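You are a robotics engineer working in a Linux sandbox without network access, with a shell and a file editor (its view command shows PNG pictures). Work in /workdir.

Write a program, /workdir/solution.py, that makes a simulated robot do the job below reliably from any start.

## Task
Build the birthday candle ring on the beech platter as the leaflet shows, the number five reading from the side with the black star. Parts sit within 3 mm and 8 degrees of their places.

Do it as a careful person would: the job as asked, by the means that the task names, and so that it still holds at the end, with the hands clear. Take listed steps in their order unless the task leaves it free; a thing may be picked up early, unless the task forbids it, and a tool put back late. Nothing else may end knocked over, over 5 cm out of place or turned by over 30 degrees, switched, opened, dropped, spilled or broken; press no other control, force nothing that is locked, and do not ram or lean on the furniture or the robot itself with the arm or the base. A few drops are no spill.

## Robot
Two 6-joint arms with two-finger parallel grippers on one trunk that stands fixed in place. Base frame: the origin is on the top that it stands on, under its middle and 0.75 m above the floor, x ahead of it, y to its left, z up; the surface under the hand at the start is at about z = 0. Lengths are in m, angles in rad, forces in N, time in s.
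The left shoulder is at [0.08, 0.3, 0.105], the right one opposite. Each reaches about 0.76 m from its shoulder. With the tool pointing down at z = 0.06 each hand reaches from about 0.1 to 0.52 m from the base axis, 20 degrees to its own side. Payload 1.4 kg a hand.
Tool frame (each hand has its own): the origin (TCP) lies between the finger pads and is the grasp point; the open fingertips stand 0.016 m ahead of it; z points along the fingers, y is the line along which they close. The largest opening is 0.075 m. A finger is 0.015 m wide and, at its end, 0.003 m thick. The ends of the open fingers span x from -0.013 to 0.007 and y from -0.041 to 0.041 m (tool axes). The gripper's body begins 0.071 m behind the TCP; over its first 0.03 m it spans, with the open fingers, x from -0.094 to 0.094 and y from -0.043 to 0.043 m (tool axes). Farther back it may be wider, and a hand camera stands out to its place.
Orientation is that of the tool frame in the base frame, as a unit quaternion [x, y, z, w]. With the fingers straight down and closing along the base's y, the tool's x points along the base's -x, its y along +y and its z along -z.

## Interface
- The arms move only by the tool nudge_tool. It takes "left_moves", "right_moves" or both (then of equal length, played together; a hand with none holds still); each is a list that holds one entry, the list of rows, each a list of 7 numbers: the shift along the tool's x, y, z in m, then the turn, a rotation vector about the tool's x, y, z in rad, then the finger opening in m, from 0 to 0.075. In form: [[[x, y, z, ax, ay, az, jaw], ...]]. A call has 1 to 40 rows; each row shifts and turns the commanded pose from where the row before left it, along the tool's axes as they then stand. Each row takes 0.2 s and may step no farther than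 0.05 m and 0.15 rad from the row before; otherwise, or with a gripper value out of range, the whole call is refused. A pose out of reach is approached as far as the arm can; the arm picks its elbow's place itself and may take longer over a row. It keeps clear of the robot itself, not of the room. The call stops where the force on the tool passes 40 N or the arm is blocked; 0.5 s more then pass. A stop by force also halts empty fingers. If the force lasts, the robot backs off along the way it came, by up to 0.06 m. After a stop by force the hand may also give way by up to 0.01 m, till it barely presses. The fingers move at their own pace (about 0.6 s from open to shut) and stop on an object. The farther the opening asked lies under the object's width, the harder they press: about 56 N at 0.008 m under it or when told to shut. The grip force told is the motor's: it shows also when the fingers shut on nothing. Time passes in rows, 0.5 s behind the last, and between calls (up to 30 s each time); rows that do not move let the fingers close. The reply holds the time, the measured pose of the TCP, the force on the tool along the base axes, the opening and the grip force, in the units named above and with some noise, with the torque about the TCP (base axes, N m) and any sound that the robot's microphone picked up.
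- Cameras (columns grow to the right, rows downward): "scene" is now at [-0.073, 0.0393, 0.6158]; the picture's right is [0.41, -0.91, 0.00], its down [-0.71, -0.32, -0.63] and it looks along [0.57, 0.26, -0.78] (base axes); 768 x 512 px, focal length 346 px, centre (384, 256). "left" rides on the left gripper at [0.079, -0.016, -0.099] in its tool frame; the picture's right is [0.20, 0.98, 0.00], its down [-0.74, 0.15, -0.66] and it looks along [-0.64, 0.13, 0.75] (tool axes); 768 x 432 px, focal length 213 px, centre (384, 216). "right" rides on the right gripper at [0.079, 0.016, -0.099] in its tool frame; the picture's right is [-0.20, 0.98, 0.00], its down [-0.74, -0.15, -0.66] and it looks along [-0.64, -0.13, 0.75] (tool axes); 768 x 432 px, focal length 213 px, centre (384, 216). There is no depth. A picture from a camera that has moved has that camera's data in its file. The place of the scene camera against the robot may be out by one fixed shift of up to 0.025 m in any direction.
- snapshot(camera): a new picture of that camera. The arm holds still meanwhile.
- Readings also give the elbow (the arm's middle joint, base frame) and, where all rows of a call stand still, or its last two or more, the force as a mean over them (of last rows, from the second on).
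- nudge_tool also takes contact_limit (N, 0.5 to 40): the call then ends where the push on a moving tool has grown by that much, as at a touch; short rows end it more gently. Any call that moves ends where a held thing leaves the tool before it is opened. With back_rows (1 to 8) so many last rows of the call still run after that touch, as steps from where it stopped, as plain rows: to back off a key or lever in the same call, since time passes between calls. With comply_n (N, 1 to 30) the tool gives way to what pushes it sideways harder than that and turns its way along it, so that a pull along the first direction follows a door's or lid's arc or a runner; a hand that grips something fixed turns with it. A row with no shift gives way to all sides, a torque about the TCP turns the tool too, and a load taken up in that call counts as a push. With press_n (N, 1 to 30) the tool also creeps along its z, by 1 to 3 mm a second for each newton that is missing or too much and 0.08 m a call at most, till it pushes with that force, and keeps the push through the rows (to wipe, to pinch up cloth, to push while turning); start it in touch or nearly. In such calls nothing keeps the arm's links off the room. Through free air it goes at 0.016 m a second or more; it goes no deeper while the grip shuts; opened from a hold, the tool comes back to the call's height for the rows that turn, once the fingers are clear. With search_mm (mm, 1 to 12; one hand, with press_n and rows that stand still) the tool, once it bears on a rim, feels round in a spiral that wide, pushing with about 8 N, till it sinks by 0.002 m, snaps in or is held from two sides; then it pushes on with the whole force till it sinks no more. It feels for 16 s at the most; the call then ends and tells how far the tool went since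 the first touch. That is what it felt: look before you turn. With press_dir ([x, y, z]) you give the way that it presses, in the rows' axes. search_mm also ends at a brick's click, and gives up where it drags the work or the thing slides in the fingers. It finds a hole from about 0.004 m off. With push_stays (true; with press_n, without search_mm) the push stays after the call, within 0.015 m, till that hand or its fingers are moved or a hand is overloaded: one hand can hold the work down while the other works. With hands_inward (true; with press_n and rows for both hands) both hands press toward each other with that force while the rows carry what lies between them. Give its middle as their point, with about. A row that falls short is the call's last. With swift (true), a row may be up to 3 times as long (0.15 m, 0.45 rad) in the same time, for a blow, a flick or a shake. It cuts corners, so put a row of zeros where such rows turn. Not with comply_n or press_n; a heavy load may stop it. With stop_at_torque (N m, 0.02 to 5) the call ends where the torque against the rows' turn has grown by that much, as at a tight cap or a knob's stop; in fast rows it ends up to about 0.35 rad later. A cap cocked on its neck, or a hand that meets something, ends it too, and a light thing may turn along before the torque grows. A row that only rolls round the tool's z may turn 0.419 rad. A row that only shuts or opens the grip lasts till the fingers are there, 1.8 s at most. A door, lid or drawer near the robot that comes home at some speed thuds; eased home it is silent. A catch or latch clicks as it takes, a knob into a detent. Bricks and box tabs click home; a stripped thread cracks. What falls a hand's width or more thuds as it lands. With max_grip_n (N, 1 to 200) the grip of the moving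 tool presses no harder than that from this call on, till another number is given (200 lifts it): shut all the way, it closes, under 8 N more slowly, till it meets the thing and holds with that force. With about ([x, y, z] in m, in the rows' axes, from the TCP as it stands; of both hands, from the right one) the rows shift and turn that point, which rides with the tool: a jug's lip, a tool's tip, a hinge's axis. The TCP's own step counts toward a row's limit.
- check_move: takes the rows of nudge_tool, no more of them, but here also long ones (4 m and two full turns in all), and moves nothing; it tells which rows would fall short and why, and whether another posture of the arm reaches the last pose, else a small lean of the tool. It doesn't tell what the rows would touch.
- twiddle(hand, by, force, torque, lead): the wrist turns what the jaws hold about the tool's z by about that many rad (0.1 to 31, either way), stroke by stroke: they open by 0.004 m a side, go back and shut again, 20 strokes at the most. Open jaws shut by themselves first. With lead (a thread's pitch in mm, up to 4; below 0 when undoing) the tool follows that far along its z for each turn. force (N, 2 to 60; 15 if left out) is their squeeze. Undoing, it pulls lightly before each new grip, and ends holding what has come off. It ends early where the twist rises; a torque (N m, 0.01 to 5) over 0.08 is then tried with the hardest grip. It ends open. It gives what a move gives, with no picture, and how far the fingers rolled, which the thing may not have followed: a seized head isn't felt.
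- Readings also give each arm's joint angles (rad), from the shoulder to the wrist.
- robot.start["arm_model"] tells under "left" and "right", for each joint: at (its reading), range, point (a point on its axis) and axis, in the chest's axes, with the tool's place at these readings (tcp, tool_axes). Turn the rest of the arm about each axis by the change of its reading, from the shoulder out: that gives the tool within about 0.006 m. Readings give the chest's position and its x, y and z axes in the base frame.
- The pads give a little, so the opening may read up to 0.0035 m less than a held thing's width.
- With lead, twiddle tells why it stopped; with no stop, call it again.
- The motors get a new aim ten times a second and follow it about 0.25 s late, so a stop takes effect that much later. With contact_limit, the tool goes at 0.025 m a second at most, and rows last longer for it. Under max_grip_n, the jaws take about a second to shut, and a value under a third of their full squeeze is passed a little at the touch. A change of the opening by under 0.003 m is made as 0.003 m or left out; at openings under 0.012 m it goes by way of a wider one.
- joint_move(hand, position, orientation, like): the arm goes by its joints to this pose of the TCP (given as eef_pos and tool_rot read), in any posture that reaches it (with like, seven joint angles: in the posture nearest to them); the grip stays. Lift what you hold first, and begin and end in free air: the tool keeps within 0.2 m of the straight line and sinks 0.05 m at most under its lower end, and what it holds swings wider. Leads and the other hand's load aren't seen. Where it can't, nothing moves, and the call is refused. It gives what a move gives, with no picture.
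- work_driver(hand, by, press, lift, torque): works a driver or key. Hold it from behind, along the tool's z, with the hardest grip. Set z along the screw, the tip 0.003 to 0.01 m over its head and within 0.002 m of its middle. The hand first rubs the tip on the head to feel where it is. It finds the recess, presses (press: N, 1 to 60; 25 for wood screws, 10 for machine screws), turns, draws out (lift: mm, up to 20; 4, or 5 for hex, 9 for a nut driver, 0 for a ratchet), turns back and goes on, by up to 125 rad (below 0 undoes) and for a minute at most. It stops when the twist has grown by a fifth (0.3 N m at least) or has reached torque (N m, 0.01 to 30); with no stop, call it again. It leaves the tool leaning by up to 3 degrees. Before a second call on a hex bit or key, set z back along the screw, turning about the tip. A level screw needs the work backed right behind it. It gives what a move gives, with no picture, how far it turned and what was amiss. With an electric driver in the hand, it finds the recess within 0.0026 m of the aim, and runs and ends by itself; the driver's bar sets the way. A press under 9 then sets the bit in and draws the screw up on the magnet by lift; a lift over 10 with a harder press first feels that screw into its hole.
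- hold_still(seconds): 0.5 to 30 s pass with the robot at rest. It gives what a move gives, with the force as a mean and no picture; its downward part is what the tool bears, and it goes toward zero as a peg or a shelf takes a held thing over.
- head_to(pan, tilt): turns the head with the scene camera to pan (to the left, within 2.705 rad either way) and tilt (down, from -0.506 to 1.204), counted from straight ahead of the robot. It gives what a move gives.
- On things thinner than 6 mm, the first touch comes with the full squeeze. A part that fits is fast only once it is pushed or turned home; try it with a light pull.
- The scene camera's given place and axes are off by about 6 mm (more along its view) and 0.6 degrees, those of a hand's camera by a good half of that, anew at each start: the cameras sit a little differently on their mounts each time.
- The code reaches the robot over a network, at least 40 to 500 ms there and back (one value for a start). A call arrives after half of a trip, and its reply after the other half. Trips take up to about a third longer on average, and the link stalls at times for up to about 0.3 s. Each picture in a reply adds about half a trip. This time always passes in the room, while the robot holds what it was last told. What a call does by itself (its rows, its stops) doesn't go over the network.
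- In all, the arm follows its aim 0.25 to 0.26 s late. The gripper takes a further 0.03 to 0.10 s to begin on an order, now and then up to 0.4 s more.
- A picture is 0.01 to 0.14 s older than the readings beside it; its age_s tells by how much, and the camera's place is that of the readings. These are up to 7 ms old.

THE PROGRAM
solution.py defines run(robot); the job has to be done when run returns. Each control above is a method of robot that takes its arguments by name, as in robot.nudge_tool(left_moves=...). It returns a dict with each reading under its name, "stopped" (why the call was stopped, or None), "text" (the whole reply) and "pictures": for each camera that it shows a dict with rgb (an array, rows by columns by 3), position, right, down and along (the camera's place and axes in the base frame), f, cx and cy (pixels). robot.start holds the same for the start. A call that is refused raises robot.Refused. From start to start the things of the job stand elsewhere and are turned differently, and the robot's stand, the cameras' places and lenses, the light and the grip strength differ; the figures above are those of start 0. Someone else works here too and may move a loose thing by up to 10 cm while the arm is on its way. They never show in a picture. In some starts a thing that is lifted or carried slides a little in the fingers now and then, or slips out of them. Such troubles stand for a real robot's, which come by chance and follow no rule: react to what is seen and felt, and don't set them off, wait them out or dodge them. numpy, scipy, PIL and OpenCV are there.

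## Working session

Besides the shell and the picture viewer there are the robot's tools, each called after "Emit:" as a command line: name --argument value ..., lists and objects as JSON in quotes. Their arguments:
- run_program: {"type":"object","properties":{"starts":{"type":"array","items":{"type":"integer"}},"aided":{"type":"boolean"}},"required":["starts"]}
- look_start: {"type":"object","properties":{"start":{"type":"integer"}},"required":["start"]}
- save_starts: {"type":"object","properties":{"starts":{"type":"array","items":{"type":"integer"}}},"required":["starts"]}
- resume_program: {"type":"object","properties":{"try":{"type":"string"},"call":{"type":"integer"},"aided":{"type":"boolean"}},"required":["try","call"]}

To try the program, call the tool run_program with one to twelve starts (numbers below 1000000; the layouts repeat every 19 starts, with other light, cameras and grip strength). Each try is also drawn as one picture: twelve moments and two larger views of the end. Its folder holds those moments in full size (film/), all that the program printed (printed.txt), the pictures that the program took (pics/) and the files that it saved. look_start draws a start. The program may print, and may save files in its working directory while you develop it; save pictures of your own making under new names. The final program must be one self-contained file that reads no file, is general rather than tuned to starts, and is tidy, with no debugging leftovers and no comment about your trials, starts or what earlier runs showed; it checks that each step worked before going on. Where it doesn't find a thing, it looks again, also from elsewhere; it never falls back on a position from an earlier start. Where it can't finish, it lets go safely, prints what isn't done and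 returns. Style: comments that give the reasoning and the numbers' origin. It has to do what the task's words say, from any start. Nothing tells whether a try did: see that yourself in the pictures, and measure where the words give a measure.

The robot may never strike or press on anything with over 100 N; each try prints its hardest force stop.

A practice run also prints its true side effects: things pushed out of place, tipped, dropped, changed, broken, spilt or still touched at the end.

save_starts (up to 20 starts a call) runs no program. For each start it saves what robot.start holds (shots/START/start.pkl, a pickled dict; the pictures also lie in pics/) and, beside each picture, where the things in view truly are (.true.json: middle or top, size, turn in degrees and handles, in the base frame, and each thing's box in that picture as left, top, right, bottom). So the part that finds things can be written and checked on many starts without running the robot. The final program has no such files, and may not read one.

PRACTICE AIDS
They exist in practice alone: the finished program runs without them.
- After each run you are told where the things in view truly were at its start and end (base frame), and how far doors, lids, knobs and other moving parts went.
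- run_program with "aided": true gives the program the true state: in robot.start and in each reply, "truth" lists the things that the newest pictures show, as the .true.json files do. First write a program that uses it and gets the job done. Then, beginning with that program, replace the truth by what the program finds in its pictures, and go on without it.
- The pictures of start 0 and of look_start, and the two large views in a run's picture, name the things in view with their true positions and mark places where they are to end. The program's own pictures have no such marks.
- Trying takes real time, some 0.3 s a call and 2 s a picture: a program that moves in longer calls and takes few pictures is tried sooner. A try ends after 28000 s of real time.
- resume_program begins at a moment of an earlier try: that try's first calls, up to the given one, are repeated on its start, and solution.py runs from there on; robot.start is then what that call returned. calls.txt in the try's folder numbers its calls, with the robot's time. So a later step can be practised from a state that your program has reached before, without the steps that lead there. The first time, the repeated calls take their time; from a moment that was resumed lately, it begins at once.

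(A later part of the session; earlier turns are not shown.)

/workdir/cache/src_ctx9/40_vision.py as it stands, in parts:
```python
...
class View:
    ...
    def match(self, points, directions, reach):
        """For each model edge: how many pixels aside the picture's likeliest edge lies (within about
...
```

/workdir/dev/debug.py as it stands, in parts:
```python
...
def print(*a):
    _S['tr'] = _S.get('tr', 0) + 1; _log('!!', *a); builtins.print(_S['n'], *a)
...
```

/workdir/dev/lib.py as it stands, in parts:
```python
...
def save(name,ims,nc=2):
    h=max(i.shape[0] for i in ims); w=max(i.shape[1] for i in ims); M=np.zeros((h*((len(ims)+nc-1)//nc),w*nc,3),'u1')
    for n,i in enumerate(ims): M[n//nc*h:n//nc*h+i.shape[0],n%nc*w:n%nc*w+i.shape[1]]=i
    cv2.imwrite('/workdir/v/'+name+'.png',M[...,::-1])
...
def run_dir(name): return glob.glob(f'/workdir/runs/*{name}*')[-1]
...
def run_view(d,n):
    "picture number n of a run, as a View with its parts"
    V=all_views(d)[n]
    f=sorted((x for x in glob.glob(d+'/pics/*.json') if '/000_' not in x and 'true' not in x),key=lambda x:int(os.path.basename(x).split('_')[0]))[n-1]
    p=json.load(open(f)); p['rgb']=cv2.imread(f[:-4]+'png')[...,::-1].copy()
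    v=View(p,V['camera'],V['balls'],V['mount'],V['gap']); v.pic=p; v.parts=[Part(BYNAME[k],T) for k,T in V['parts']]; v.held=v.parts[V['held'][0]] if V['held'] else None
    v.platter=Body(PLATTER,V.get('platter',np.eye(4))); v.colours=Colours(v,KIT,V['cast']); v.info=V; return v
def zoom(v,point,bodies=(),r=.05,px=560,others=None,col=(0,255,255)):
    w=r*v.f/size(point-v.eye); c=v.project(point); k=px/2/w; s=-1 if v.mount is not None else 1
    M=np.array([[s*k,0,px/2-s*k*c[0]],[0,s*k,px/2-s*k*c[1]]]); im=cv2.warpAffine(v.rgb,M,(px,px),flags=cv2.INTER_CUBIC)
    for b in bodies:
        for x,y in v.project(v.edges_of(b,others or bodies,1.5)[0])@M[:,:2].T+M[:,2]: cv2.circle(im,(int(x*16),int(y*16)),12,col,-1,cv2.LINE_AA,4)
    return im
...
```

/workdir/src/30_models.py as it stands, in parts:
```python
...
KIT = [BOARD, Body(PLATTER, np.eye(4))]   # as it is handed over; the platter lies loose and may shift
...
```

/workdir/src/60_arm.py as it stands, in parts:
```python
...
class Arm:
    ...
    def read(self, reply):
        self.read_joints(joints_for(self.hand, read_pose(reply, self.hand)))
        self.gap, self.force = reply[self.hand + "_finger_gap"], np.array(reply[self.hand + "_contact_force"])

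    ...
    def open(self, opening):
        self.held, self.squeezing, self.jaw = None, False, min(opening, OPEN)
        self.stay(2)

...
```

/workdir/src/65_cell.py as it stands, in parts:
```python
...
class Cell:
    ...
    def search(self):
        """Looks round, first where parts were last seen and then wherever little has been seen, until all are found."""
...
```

View /workdir/v/z.png

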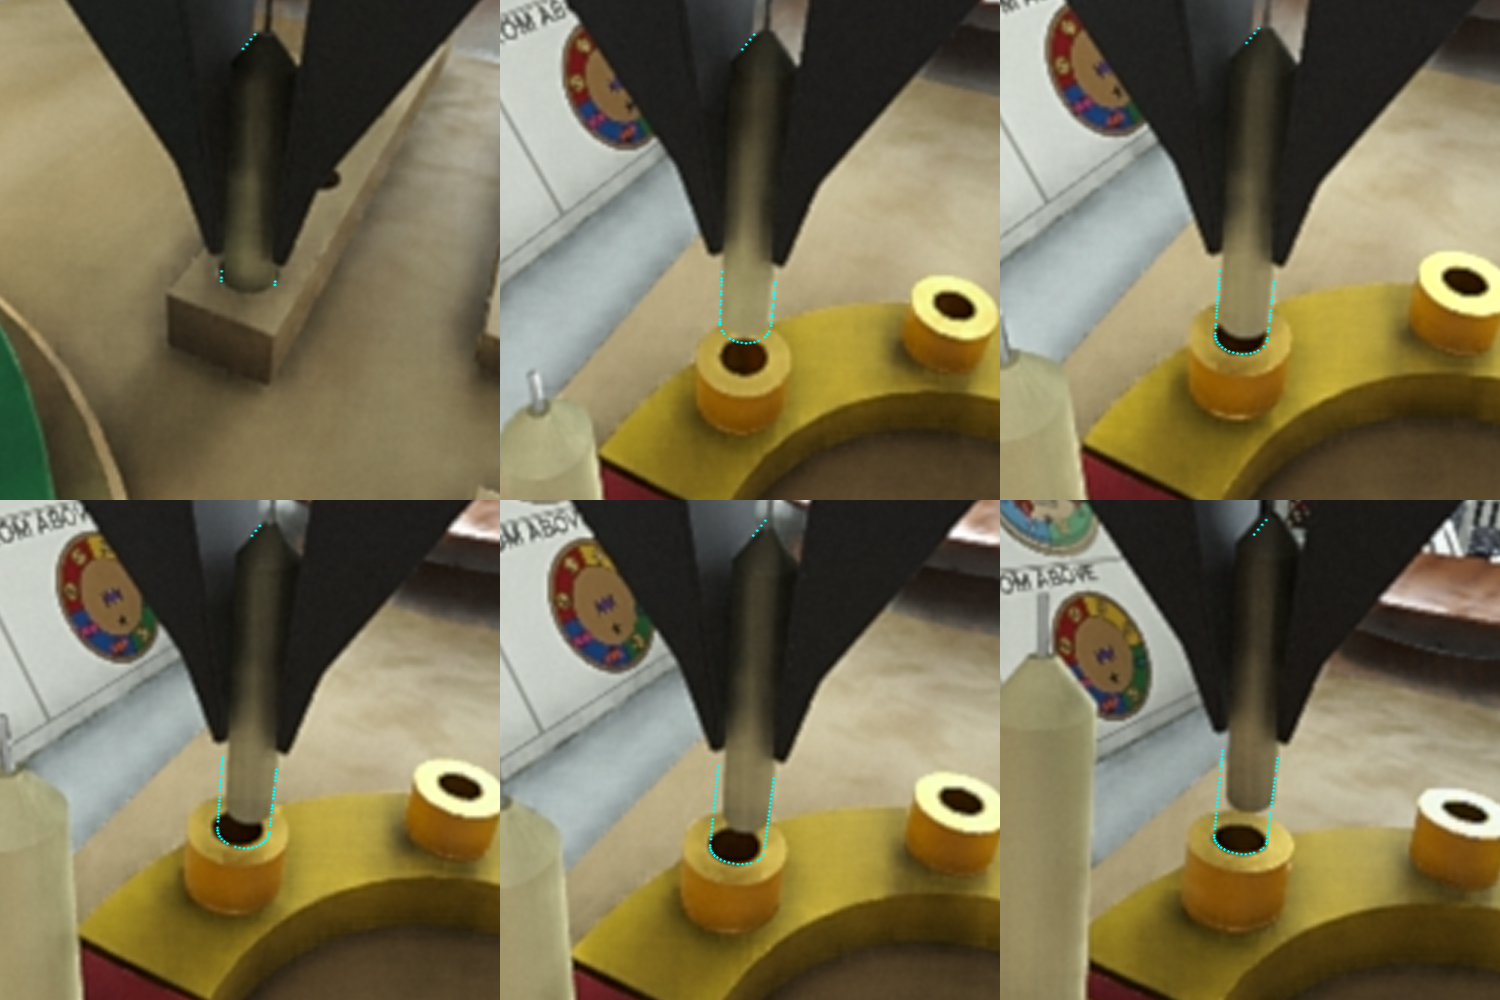

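```bash
cd /workdir; cat > dev/slid.py <<'E'
import re,glob,sys
for d in sorted(sum((glob.glob(f'/workdir/runs/{r}*') for r in sys.argv[1:]),[])):
    p=0;n=0;ctx=''
    for l in open(d+'/log.txt'):
        m=re.match(r'  look c\d+ p(\d+)',l)
        if m: p=m[1]
        if l.startswith('PUT'): ctx='carry'
        if 'contact_limit' in l and ctx=='carry': ctx='hover'
        if l.startswith('  PUSH '): ctx='pushed'
        if l.startswith('TAKE'): ctx='take'
        m=re.match(r'  (air|STAND) +(.*?) (\[.*?\] \[.*?\]) sup (\S+) (\S+) n (\d+)',l)
        if m:
            n+=1
            if float(m[5])>float(m[4])+.115: print(d[-9:],p,ctx,*m.groups())
    print(d[-9:],n)
E
python3 dev/slid.py 018 019 022
```

```text
_start100 100 take STAND candle [ 1.7 -2.5  0.1] [-3.5 -0.8  0.5] 0.67 0.86 9
_start100 101 carry air candle [-1.9 -0.5 -0.2] [-0.4  1.8 -0. ] 0.52 0.85 35
_start100 109 take STAND candle [  4.6 -18.4   1.1] [-13.3  -3.6  -0.2] 0.59 0.74 7
_start100 110 carry air candle [ -0.4 -18.4   4.8] [-15.4   0.3   0.2] 0.21 0.88 22
_start100 121 take STAND candle [-1.2  6.7  0.1] [3.1 1.3 0.4] 0.56 0.79 7
_start100 122 carry air candle [ 6.6  3.9 -0.9] [ 4.2 -7.2  0. ] 0.29 0.70 46
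_start100 129 carry air candle [1.1 0.9 0.7] [ 2.5 -4.4  0. ] 0.54 0.89 43
_start100 137 carry air candle [0.6 0.5 1.1] [ 3.3 -3.4  0. ] 0.62 0.95 38
_start100 90
8_start96 33 carry air green quarter [-0.1 -0.   1.2] [-0.5 -0.5  0.1] 0.50 0.71 407
8_start96 68 carry air cup [-1.1  0.9  3.2] [-0.2 -0.3  0. ] 0.56 0.79 116
8_start96 101 carry air candle [1.3 0.6 0. ] [ 0.7 -2.1  0. ] 0.62 0.86 37
8_start96 106 carry air candle [ 2.   1.3 -0.8] [ 3.3 -5.7  0.1] 0.54 0.85 45
8_start96 118 carry air candle [1.1 2.2 0.2] [ 3.1 -1.7  0. ] 0.53 0.96 41
8_start96 137 carry air candle [0.3 1.2 0.6] [ 4.  -1.2 -0. ] 0.62 0.99 43
8_start96 91
_start101 86 hover air cup [-0.  0.  0.] [-0. -0. -0.] 0.76 0.88 124
_start101 102 take STAND heart [-1.8 -3.4  0.1] [-4.8  0.3  0. ] 0.42 0.56 88
_start101 103 carry air heart [ 0.2 -6.   2.7] [-6.8 -0.   0.1] 0.52 0.75 112
_start101 111 carry air candle [ 1.6  1.6 -1.3] [ 1.6 -1.5  0. ] 0.48 0.66 41
_start101 119 carry air candle [ 1.  -0.5  0.5] [-2.4 -4.2 -0. ] 0.54 0.86 41
_start101 127 carry air candle [ 1.1  2.  -1. ] [-0.9  0.5 -0. ] 0.62 0.93 42
_start101 136 carry air candle [-0.5 -0.3  1.9] [ 0.  -0.7  0. ] 0.67 0.94 41
_start101 144 carry air candle [-0.4 -0.1  1.5] [ 0.1 -1.   0. ] 0.81 0.95 43
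_start101 93
_start102 30 carry air blue quarter [-1.3 -1.   0.8] [-0.4  0.3  0. ] 0.62 0.80 389
_start102 50 carry air cup [-0.1 -0.1  0.3] [-2.5  0.7 -0. ] 0.58 0.84 107
_start102 68 hover air cup [ 0.2 -3.7  3.9] [-6.4  0.   0.1] 0.58 0.72 97
_start102 39
9_start95 14 carry air red quarter [-0.5  0.4  1.4] [-0.1 -0.1 -0.1] 0.58 0.73 381
9_start95 33 carry air blue quarter [-0. -0.  1.] [ 0.7 -0.7 -0. ] 0.63 0.80 383
9_start95 43
9_start98 73 pushed air cup [-5.1  0.2  3.9] [ 0.  -1.4  0. ] 0.36 0.53 85
9_start98 75 pushed air cup [ 0.   0.  -1.7] [-3.4 13.  -0. ] 0.59 0.76 84
9_start98 78 carry air cup [ 1.5  1.6 -0.9] [-1.  1. -0.] 0.14 0.53 109
9_start98 95 carry air cup [ 0.9 -1.4  1.6] [-3.5 -2.  -0. ] 0.69 0.83 118
9_start98 128 take STAND candle [ 1.8 -2.3  0. ] [-1.9 -0.7  0.3] 0.68 0.90 7
9_start98 129 carry air candle [-1.2  0.  -0.5] [ 0.  -0.2  0. ] 0.47 0.79 35
9_start98 138 carry air candle [ 1.7  2.  -0.7] [ 3.6 -3.5  0. ] 0.56 0.95 42
9_start98 157 carry air candle [0.4 0.  1.3] [ 0.2 -1.1  0. ] 0.61 0.92 39
9_start98 109
_start102 61 carry air cup [ 0.1 -2.8  3.6] [-6.3  0.   0. ] 0.57 0.70 119
_start102 74 carry air cup [-0.1  4.4 -8.6] [-16.    0.2   0.1] 0.16 0.35 141
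_start102 113 carry air cup [-1.8  3.6  4.5] [9.8 2.6 1.7] 0.37 0.53 108
_start102 146 carry air candle [0.3 0.  1. ] [-0.1  1.3 -0. ] 0.63 0.92 43
_start102 153 carry air candle [ 1.8 -0.2 -0.4] [-0.6 -2.8 -0. ] 0.75 0.91 74
_start102 168 carry air candle [ 0.6 -0.   0.8] [ 0.7 -3.5  0. ] 0.71 0.90 45
_start102 174 carry air candle [0.7 0.2 1.3] [ 2.3 -4.7  0. ] 0.66 0.95 43
_start102 101
_start114 26 take STAND blue quarter [-0.1 -0.8  0. ] [ 3.3  0.  -0.2] 0.12 0.39 386
_start114 27 carry air blue quarter [-0.   0.1  3.8] [ 2.5 -2.5 -0. ] 0.41 0.76 388
_start114 72 carry air cup [-0.4 -2.2  3.7] [-3.8  1.1  0. ] 0.54 0.73 110
_start114 108 carry air flower [-0.   2.5  0.5] [ 4. -0. -0.] 0.50 0.64 158
_start114 129 carry air candle [ 1.4 -0.8  0.6] [-1.2 -2.4  0. ] 0.56 0.88 40
_start114 139 hover air candle [-0.4  2.8 -1. ] [ 6.6  1.5 -0. ] 0.50 0.73 41
_start114 140 hover air candle [-0.8  3.3  0.2] [-0.1  0.  -0. ] 0.40 0.63 46
_start114 144 pushed air candle [-1.1  4.3  0. ] [10.7  2.7 -0. ] 0.30 0.52 49
_start114 145 pushed air candle [ 0.2 -1.3 -3. ] [-1.4 -0.2  0. ] 0.30 0.53 58
_start114 146 pushed air candle [-7.2  7.9  4.9] [10.2  9.5 -0. ] 0.18 0.38 59
_start114 148 pushed air candle [ 6.8 -1.6 -4.2] [0.4 0.6 0. ] 0.43 0.65 66
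_start114 150 pushed air candle [ 9.9 -2.6 -6.4] [ 0.5  1.4 -0. ] 0.46 0.65 63
_start114 152 pushed air candle [ 6.  -1.9 -3. ] [-2.  -6.6  0. ] 0.31 0.52 47
_start114 153 pushed air candle [-7.3  2.2  2.7] [ 1.7  5.5 -0. ] 0.30 0.45 77
_start114 178 carry air candle [ 0.5 -1.4 -0.3] [-1.5 -0.4  0. ] 0.43 0.67 42
_start114 187 take STAND candle [ 1.7 -2.3  0.1] [-3.1 -1.1  0. ] 0.73 0.88 9
_start114 188 carry air candle [-1.6  0.7  0.4] [-0.2 -0.3  0. ] 0.51 0.89 38
_start114 120
_start121 13 carry air red quarter [-0.4  0.  -4.8] [-4.3 -6.7  0.1] 0.12 0.29 324
_start121 39 take STAND blue quarter [-0.2 -1.5 -0.1] [-0.2 -0.1 -0.2] 0.57 0.77 401
_start121 76 carry air cup [-0.2 -0.5 -2.4] [ 6.3 -0.  -0.1] 0.12 0.30 108
_start121 81 carry air cup [ 0.3 -0.1  1.6] [-0.3 26.6  0.2] 0.19 0.36 118
_start121 90 hover air cup [-0.3 -0.7 -4.6] [-4.1  2.3  0. ] 0.23 0.37 122
_start121 99 pushed air cup [ 0.  0. -0.] [-0.  0.  0.] 0.28 0.40 103
_start121 110 pushed air cup [-1.3 -2.4 -6. ] [-5.1  2.8 -0. ] 0.25 0.37 103
_start121 118 take STAND cup [-0.9 -0.2 -0. ] [0.1 0.2 0.3] 0.64 0.76 109
_start121 130 carry air cup [ 0.9 -1.1  0.8] [-1.4 -0.9 -0. ] 0.49 0.63 97
_start121 137 carry air cup [-0.2  3.4 -8.3] [-15.4   0.1   0.3] 0.24 0.41 143
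_start121 150 carry air cup [ 2.2  0.1 -1.5] [-0.1  4.7 -0.1] 0.63 0.78 99
_start121 174 hover air cup [0.7 1.5 3.9] [ 1.   0.  -0.2] 0.35 0.48 120
_start121 204 carry air candle [ 1.2 -0.6 -0.4] [-0.6 -1.4 -0. ] 0.73 0.91 42
_start121 211 carry air candle [0.1 0.1 0. ] [ 0.1 -0.1 -0. ] 0.75 0.87 83
_start121 212 hover air candle [ 1.7 -0.7 -0.6] [-0.8 -1.6  0. ] 0.79 0.91 84
_start121 233 carry air candle [1.1 0.3 1.7] [ 1.3 -5.4  0. ] 0.60 0.95 42
_start121 241 carry air candle [ 0.1 -0.3  1.7] [-0.1 -0.3 -0. ] 0.64 0.91 40
_start121 155
2_start95 14 carry air red quarter [-0.3  0.4  2.7] [-1.2 -1.2  0.1] 0.42 0.74 373
2_start95 17 hover air red quarter [-0.4  0.1  0.1] [-0.8 -0.8  0.1] 0.41 0.54 382
2_start95 28 take STAND blue quarter [ 1.3 -0.4  0. ] [ 3.3 -0.  -0.2] 0.19 0.42 390
2_start95 29 carry air blue quarter [0.1 0.1 3.5] [ 2.6 -2.6 -0. ] 0.43 0.78 373
2_start95 68 pushed STAND five [-29.2   0.3   3.9] [ 0.2 22.7  0.4] 0.59 0.92 47
2_start95 69 pushed air five [-11.6   0.1   0.6] [0.1 9.7 0. ] 0.19 0.65 232
2_start95 139 carry air candle [ 2.8  1.7 -0.9] [ 3.1 -5.  -0. ] 0.32 0.68 40
2_start95 149 take STAND candle [ 1.3 -1.8  0. ] [-2.1 -0.5  0. ] 0.64 0.77 9
2_start95 150 carry air candle [-1.   0.2  0.2] [-0.   0.1  0. ] 0.71 0.83 38
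2_start95 156 take STAND candle [ 1.1 -0.6  0.1] [4.1 1.4 0.3] 0.26 0.86 7
2_start95 157 carry air candle [ 1.  -0.3  1.2] [-1.3 -5.2  0. ] 0.50 0.82 39
2_start95 175 take STAND candle [ 1.2 -1.8  0. ] [1.  0.4 0.2] 0.44 0.64 13
2_start95 183 carry air candle [ 2.7 -2.5  2.6] [-3.5 -3.7 -0. ] 0.70 0.94 78
2_start95 120
```

```bash
cd /workdir; cat > dev/pushes.py <<'E'
import re,glob,sys
for d in sorted(sum((glob.glob(f'/workdir/runs/{r}*') for r in sys.argv[1:]),[])):
    o=''
    for l in open(d+'/log.txt'):
        if l.startswith('PUT'): o+=' '+l.split()[1][:3]+':'
        if l.startswith('  PUSHED'): o+='+' if 'True' in l else 'o'
        if l.startswith('!!'): o+='!'
        if 'seated' in l and 'False' in l: o+='?'
    print(d.split('runs/')[1],o)
E
python3 dev/pushes.py 018 019 022; grep -h -B1 -A1 "PUSHED" runs/01[89]*/log.txt runs/022*95/log.txt runs/022*102/log.txt >/dev/null; python3 - <<'E'
import re,glob
# candles: tilt estimate vs. outcome
for d in sorted(glob.glob('/workdir/runs/01[89]*')+glob.glob('/workdir/runs/022*')):
    c=False;o=[]
    for l in open(d+'/log.txt'):
        if l.startswith('TAKE'): c=l.split()[1]=='candle'; t=re.search(r'tooltilt (\d+).*grip \[.* (\S+)\]',l)
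        if c and l.startswith('RELEASE'): o.append('t%s z%s '%t.groups()+re.sub(' +',' ',l.split('home')[1].split(']')[0])+']')
    print(d[-9:],*o)
E
```

```text
018_start100  red:+ yel:+ blu:+ gre:+ fiv:+ cup:+ cup:+ cup:+ cup:+ cup:! top:+ cup:+ flo:+ tre:+ hea:+ can:o+ can:+! can:+ can:+ can:+!
018_start96  red:+! yel:+ blu:+ gre:+ fiv:+ cup:o+ cup:+ cup:+ cup:+ cup:+ flo:+ tre:+ hea:+ can:+ can:o+ can:+! can:+ can:+!
019_start101  red:+ yel:+ blu:+! gre:+ fiv:+ cup:+ cup:+ cup:+ cup:o+ top:+ cup:+ flo:+ tre:+ hea:+ can:o+ can:+ can:o+ can:+ can:+!
019_start102  red:+ yel:+ blu:+ gre:+ fiv:+ cup:+!!! cup:+ top:+ cup:+!!!!!!!!!!!!!
019_start95  red:+! yel:+ blu:+ gre:+ top:+ top:o fiv:+ cup:+ cup:+ cup:+!!!!!!!!!!!!
019_start98  red:+ yel:+ blu:+ gre:+ fiv:+ cup:+ cup:+! cup:+ top:+ cup:oo! top:+ cup:+ top:+ cup:+ flo:+ tre:+ hea:+ can:o+ can:o+ can:o+ can:o+ can:+!
022_start102  red:+ yel:+ blu:+ gre:+ fiv:+ cup:+ cup:+ top:+ cup:+ top:o! top:+ top:+ top:! top:+ cup:+ top:! top:o cup:+ flo:+ tre:+ hea:+ can:+ can:o+ can:+ can:+ can:+!
022_start114  red:+ yel:+ blu:+ gre:+ top:+ top:o fiv:+ cup:+ cup:+ cup:o+ cup:+!! top:+! cup:+ flo:+ tre:+ hea:+ can:o+ can:ooo+?! can:o+ can:o+ can:+!!!!!!
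022_start121  red:! red:+ yel:+! blu:+ gre:ooo+ fiv:+ cup:+ cup:+ top:! top:+ cup:ooooooo+?! top:+! cup:+ top:o!!! top:+ top:o top:+ cup:+ top:o cup:+ flo:+ tre:+ hea:+ can:+ can:ooo+ can:+ can:+ can:+!
022_start95  red:+ yel:+ blu:+ gre:+ top:! fiv:oooo! top:+ fiv:+ cup:+ cup:+ cup:+ cup:+! top:+! cup:+ flo:+ tre:+ hea:+ can:o+ can:o+ can:ooo+ can:o+ can:+!
_start100 t15 z38.  [ 0. 0.1 -1. ] t15 z38.  [ 0. -0.1 -0. ] t15 z38.  [ 0.9 1.5 -1.2] t15 z38.  [-0.7 0.3 -0.2] t15 z38.  [0.4 0.2 1.7]
8_start96 t15 z38.  [ 0.7 0.4 -1.2] t15 z38.  [ 1.2 1.1 -0.1] t15 z38.  [ 1.1 0.4 -1.2] t15 z38.  [0.9 0.1 0.2] t15 z38.  [-0.1 0. 0.4]
_start101 t15 z38.  [ 0.1 -0.1 -1.2] t15 z38.  [ 0.3 0.7 -1.2] t15 z38.  [ 1. 0.4 -0.9] t15 z38.  [-0.3 -0.8 0.6] t15 z38.  [-0.3 -0.4 1.2]
_start102
9_start95
9_start98 t15 z38.  [ 0.4 -0.5 -0.4] t15 z38.  [ 0.4 0.1 -0.5] t15 z38.  [ 0.6 0.8 -0.6] t15 z38.  [-0.3 -0.5 -1. ] t15 z38.  [ 0.3 -0.4 0.5]
_start102 t15 z38.  [ 0.3 0.4 -0.1] t23 z54.  [ 0.1 -0. -1.1] t15 z54.  [-0.7 -3. -1.2] t15 z38.  [ 0.2 -0.1 -0.7] t15 z38.  [ 0.7 0.2 -0.1]
_start114 t15 z38.  [-0.1 0.8 0.2] t15 z38.  [ 1.2 -0.4 -1.4] t15 z38.  [ 0.7 -0.1 -1.6] t15 z38.  [ 0.7 0.1 -0.3] t22 z54.  [ 0.5 0.2 -2.6]
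_start121 t15 z38.  [ 1.5 -0.2 -1.7] t22 z54.  [ 0.9 -0. -1.6] t15 z54.  [ 3.1 2.4 -2.7] t15 z38.  [0.1 0.2 0.5] t15 z38.  [ 0.4 -0.6 1.1]
2_start95 t15 z38.  [ 1.2 -0.7 -0.7] t15 z38.  [ 0.4 -0.9 -1. ] t15 z38.  [ 1.8 -0.2 -0.4] t15 z38.  [ 0.8 -0.7 -1.5] t22 z54.  [ 0.5 -1.5 -0.8]
```

```bash
cd /workdir; python3 - <<'E'
exec(open('/workdir/dev/lib.py').read())
ims=[]
for r,ns in (('018_start96',(105,106,137)),('018_start100',(122,129)),('022_start95',(139,157,183))):
  d=run_dir(r)
  for n in ns:
    v=run_view(d,n); ims.append(zoom(v,v.held.middle,[v.held],r=.05,px=440,others=[*KIT,*v.parts]))
    ims[-1]=(255*(ims[-1]/255)**.7).astype('u1')
save('z',ims,4)
E
```

```text
(no output)
```

View /workdir/v/z.png

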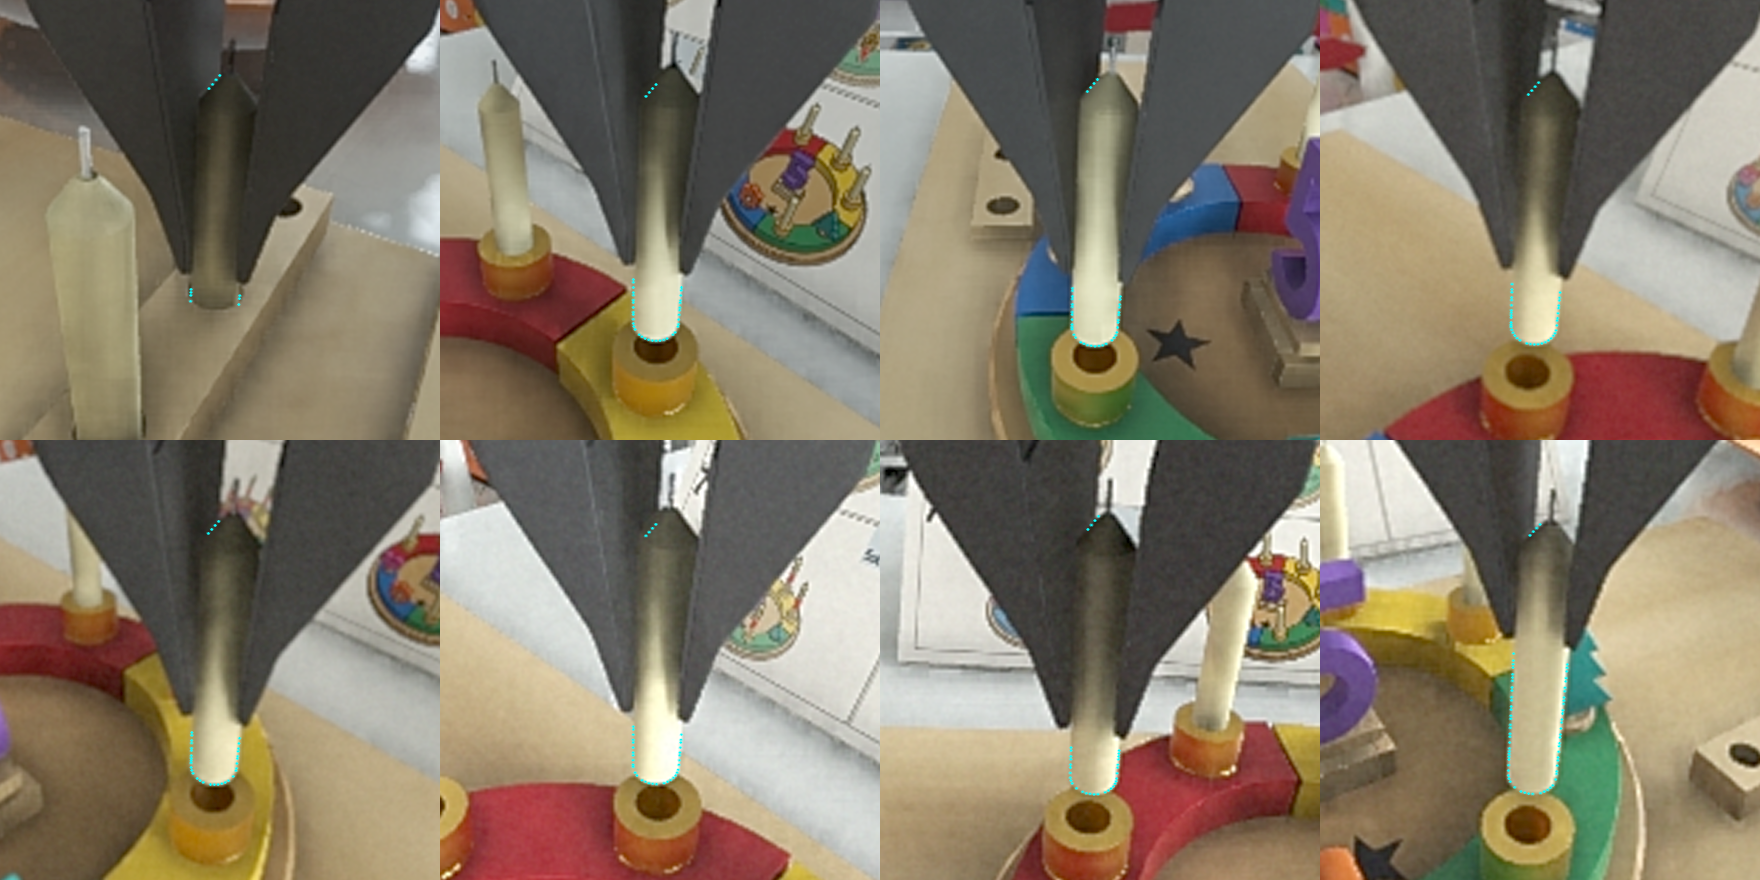

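```bash
cd /workdir; ls; wc -l src/*
```

```text
cache
dev
pics
runs
shots
solution.py
src
start0
v
   167 src/10_kin.py
   195 src/20_shapes.py
   265 src/30_models.py
   209 src/40_vision.py
   262 src/45_finding.py
    84 src/50_calibration.py
   233 src/60_arm.py
   294 src/65_cell.py
   149 src/70_planning.py
   387 src/80_handling.py
    11 src/90_run.py
  2256 total
```

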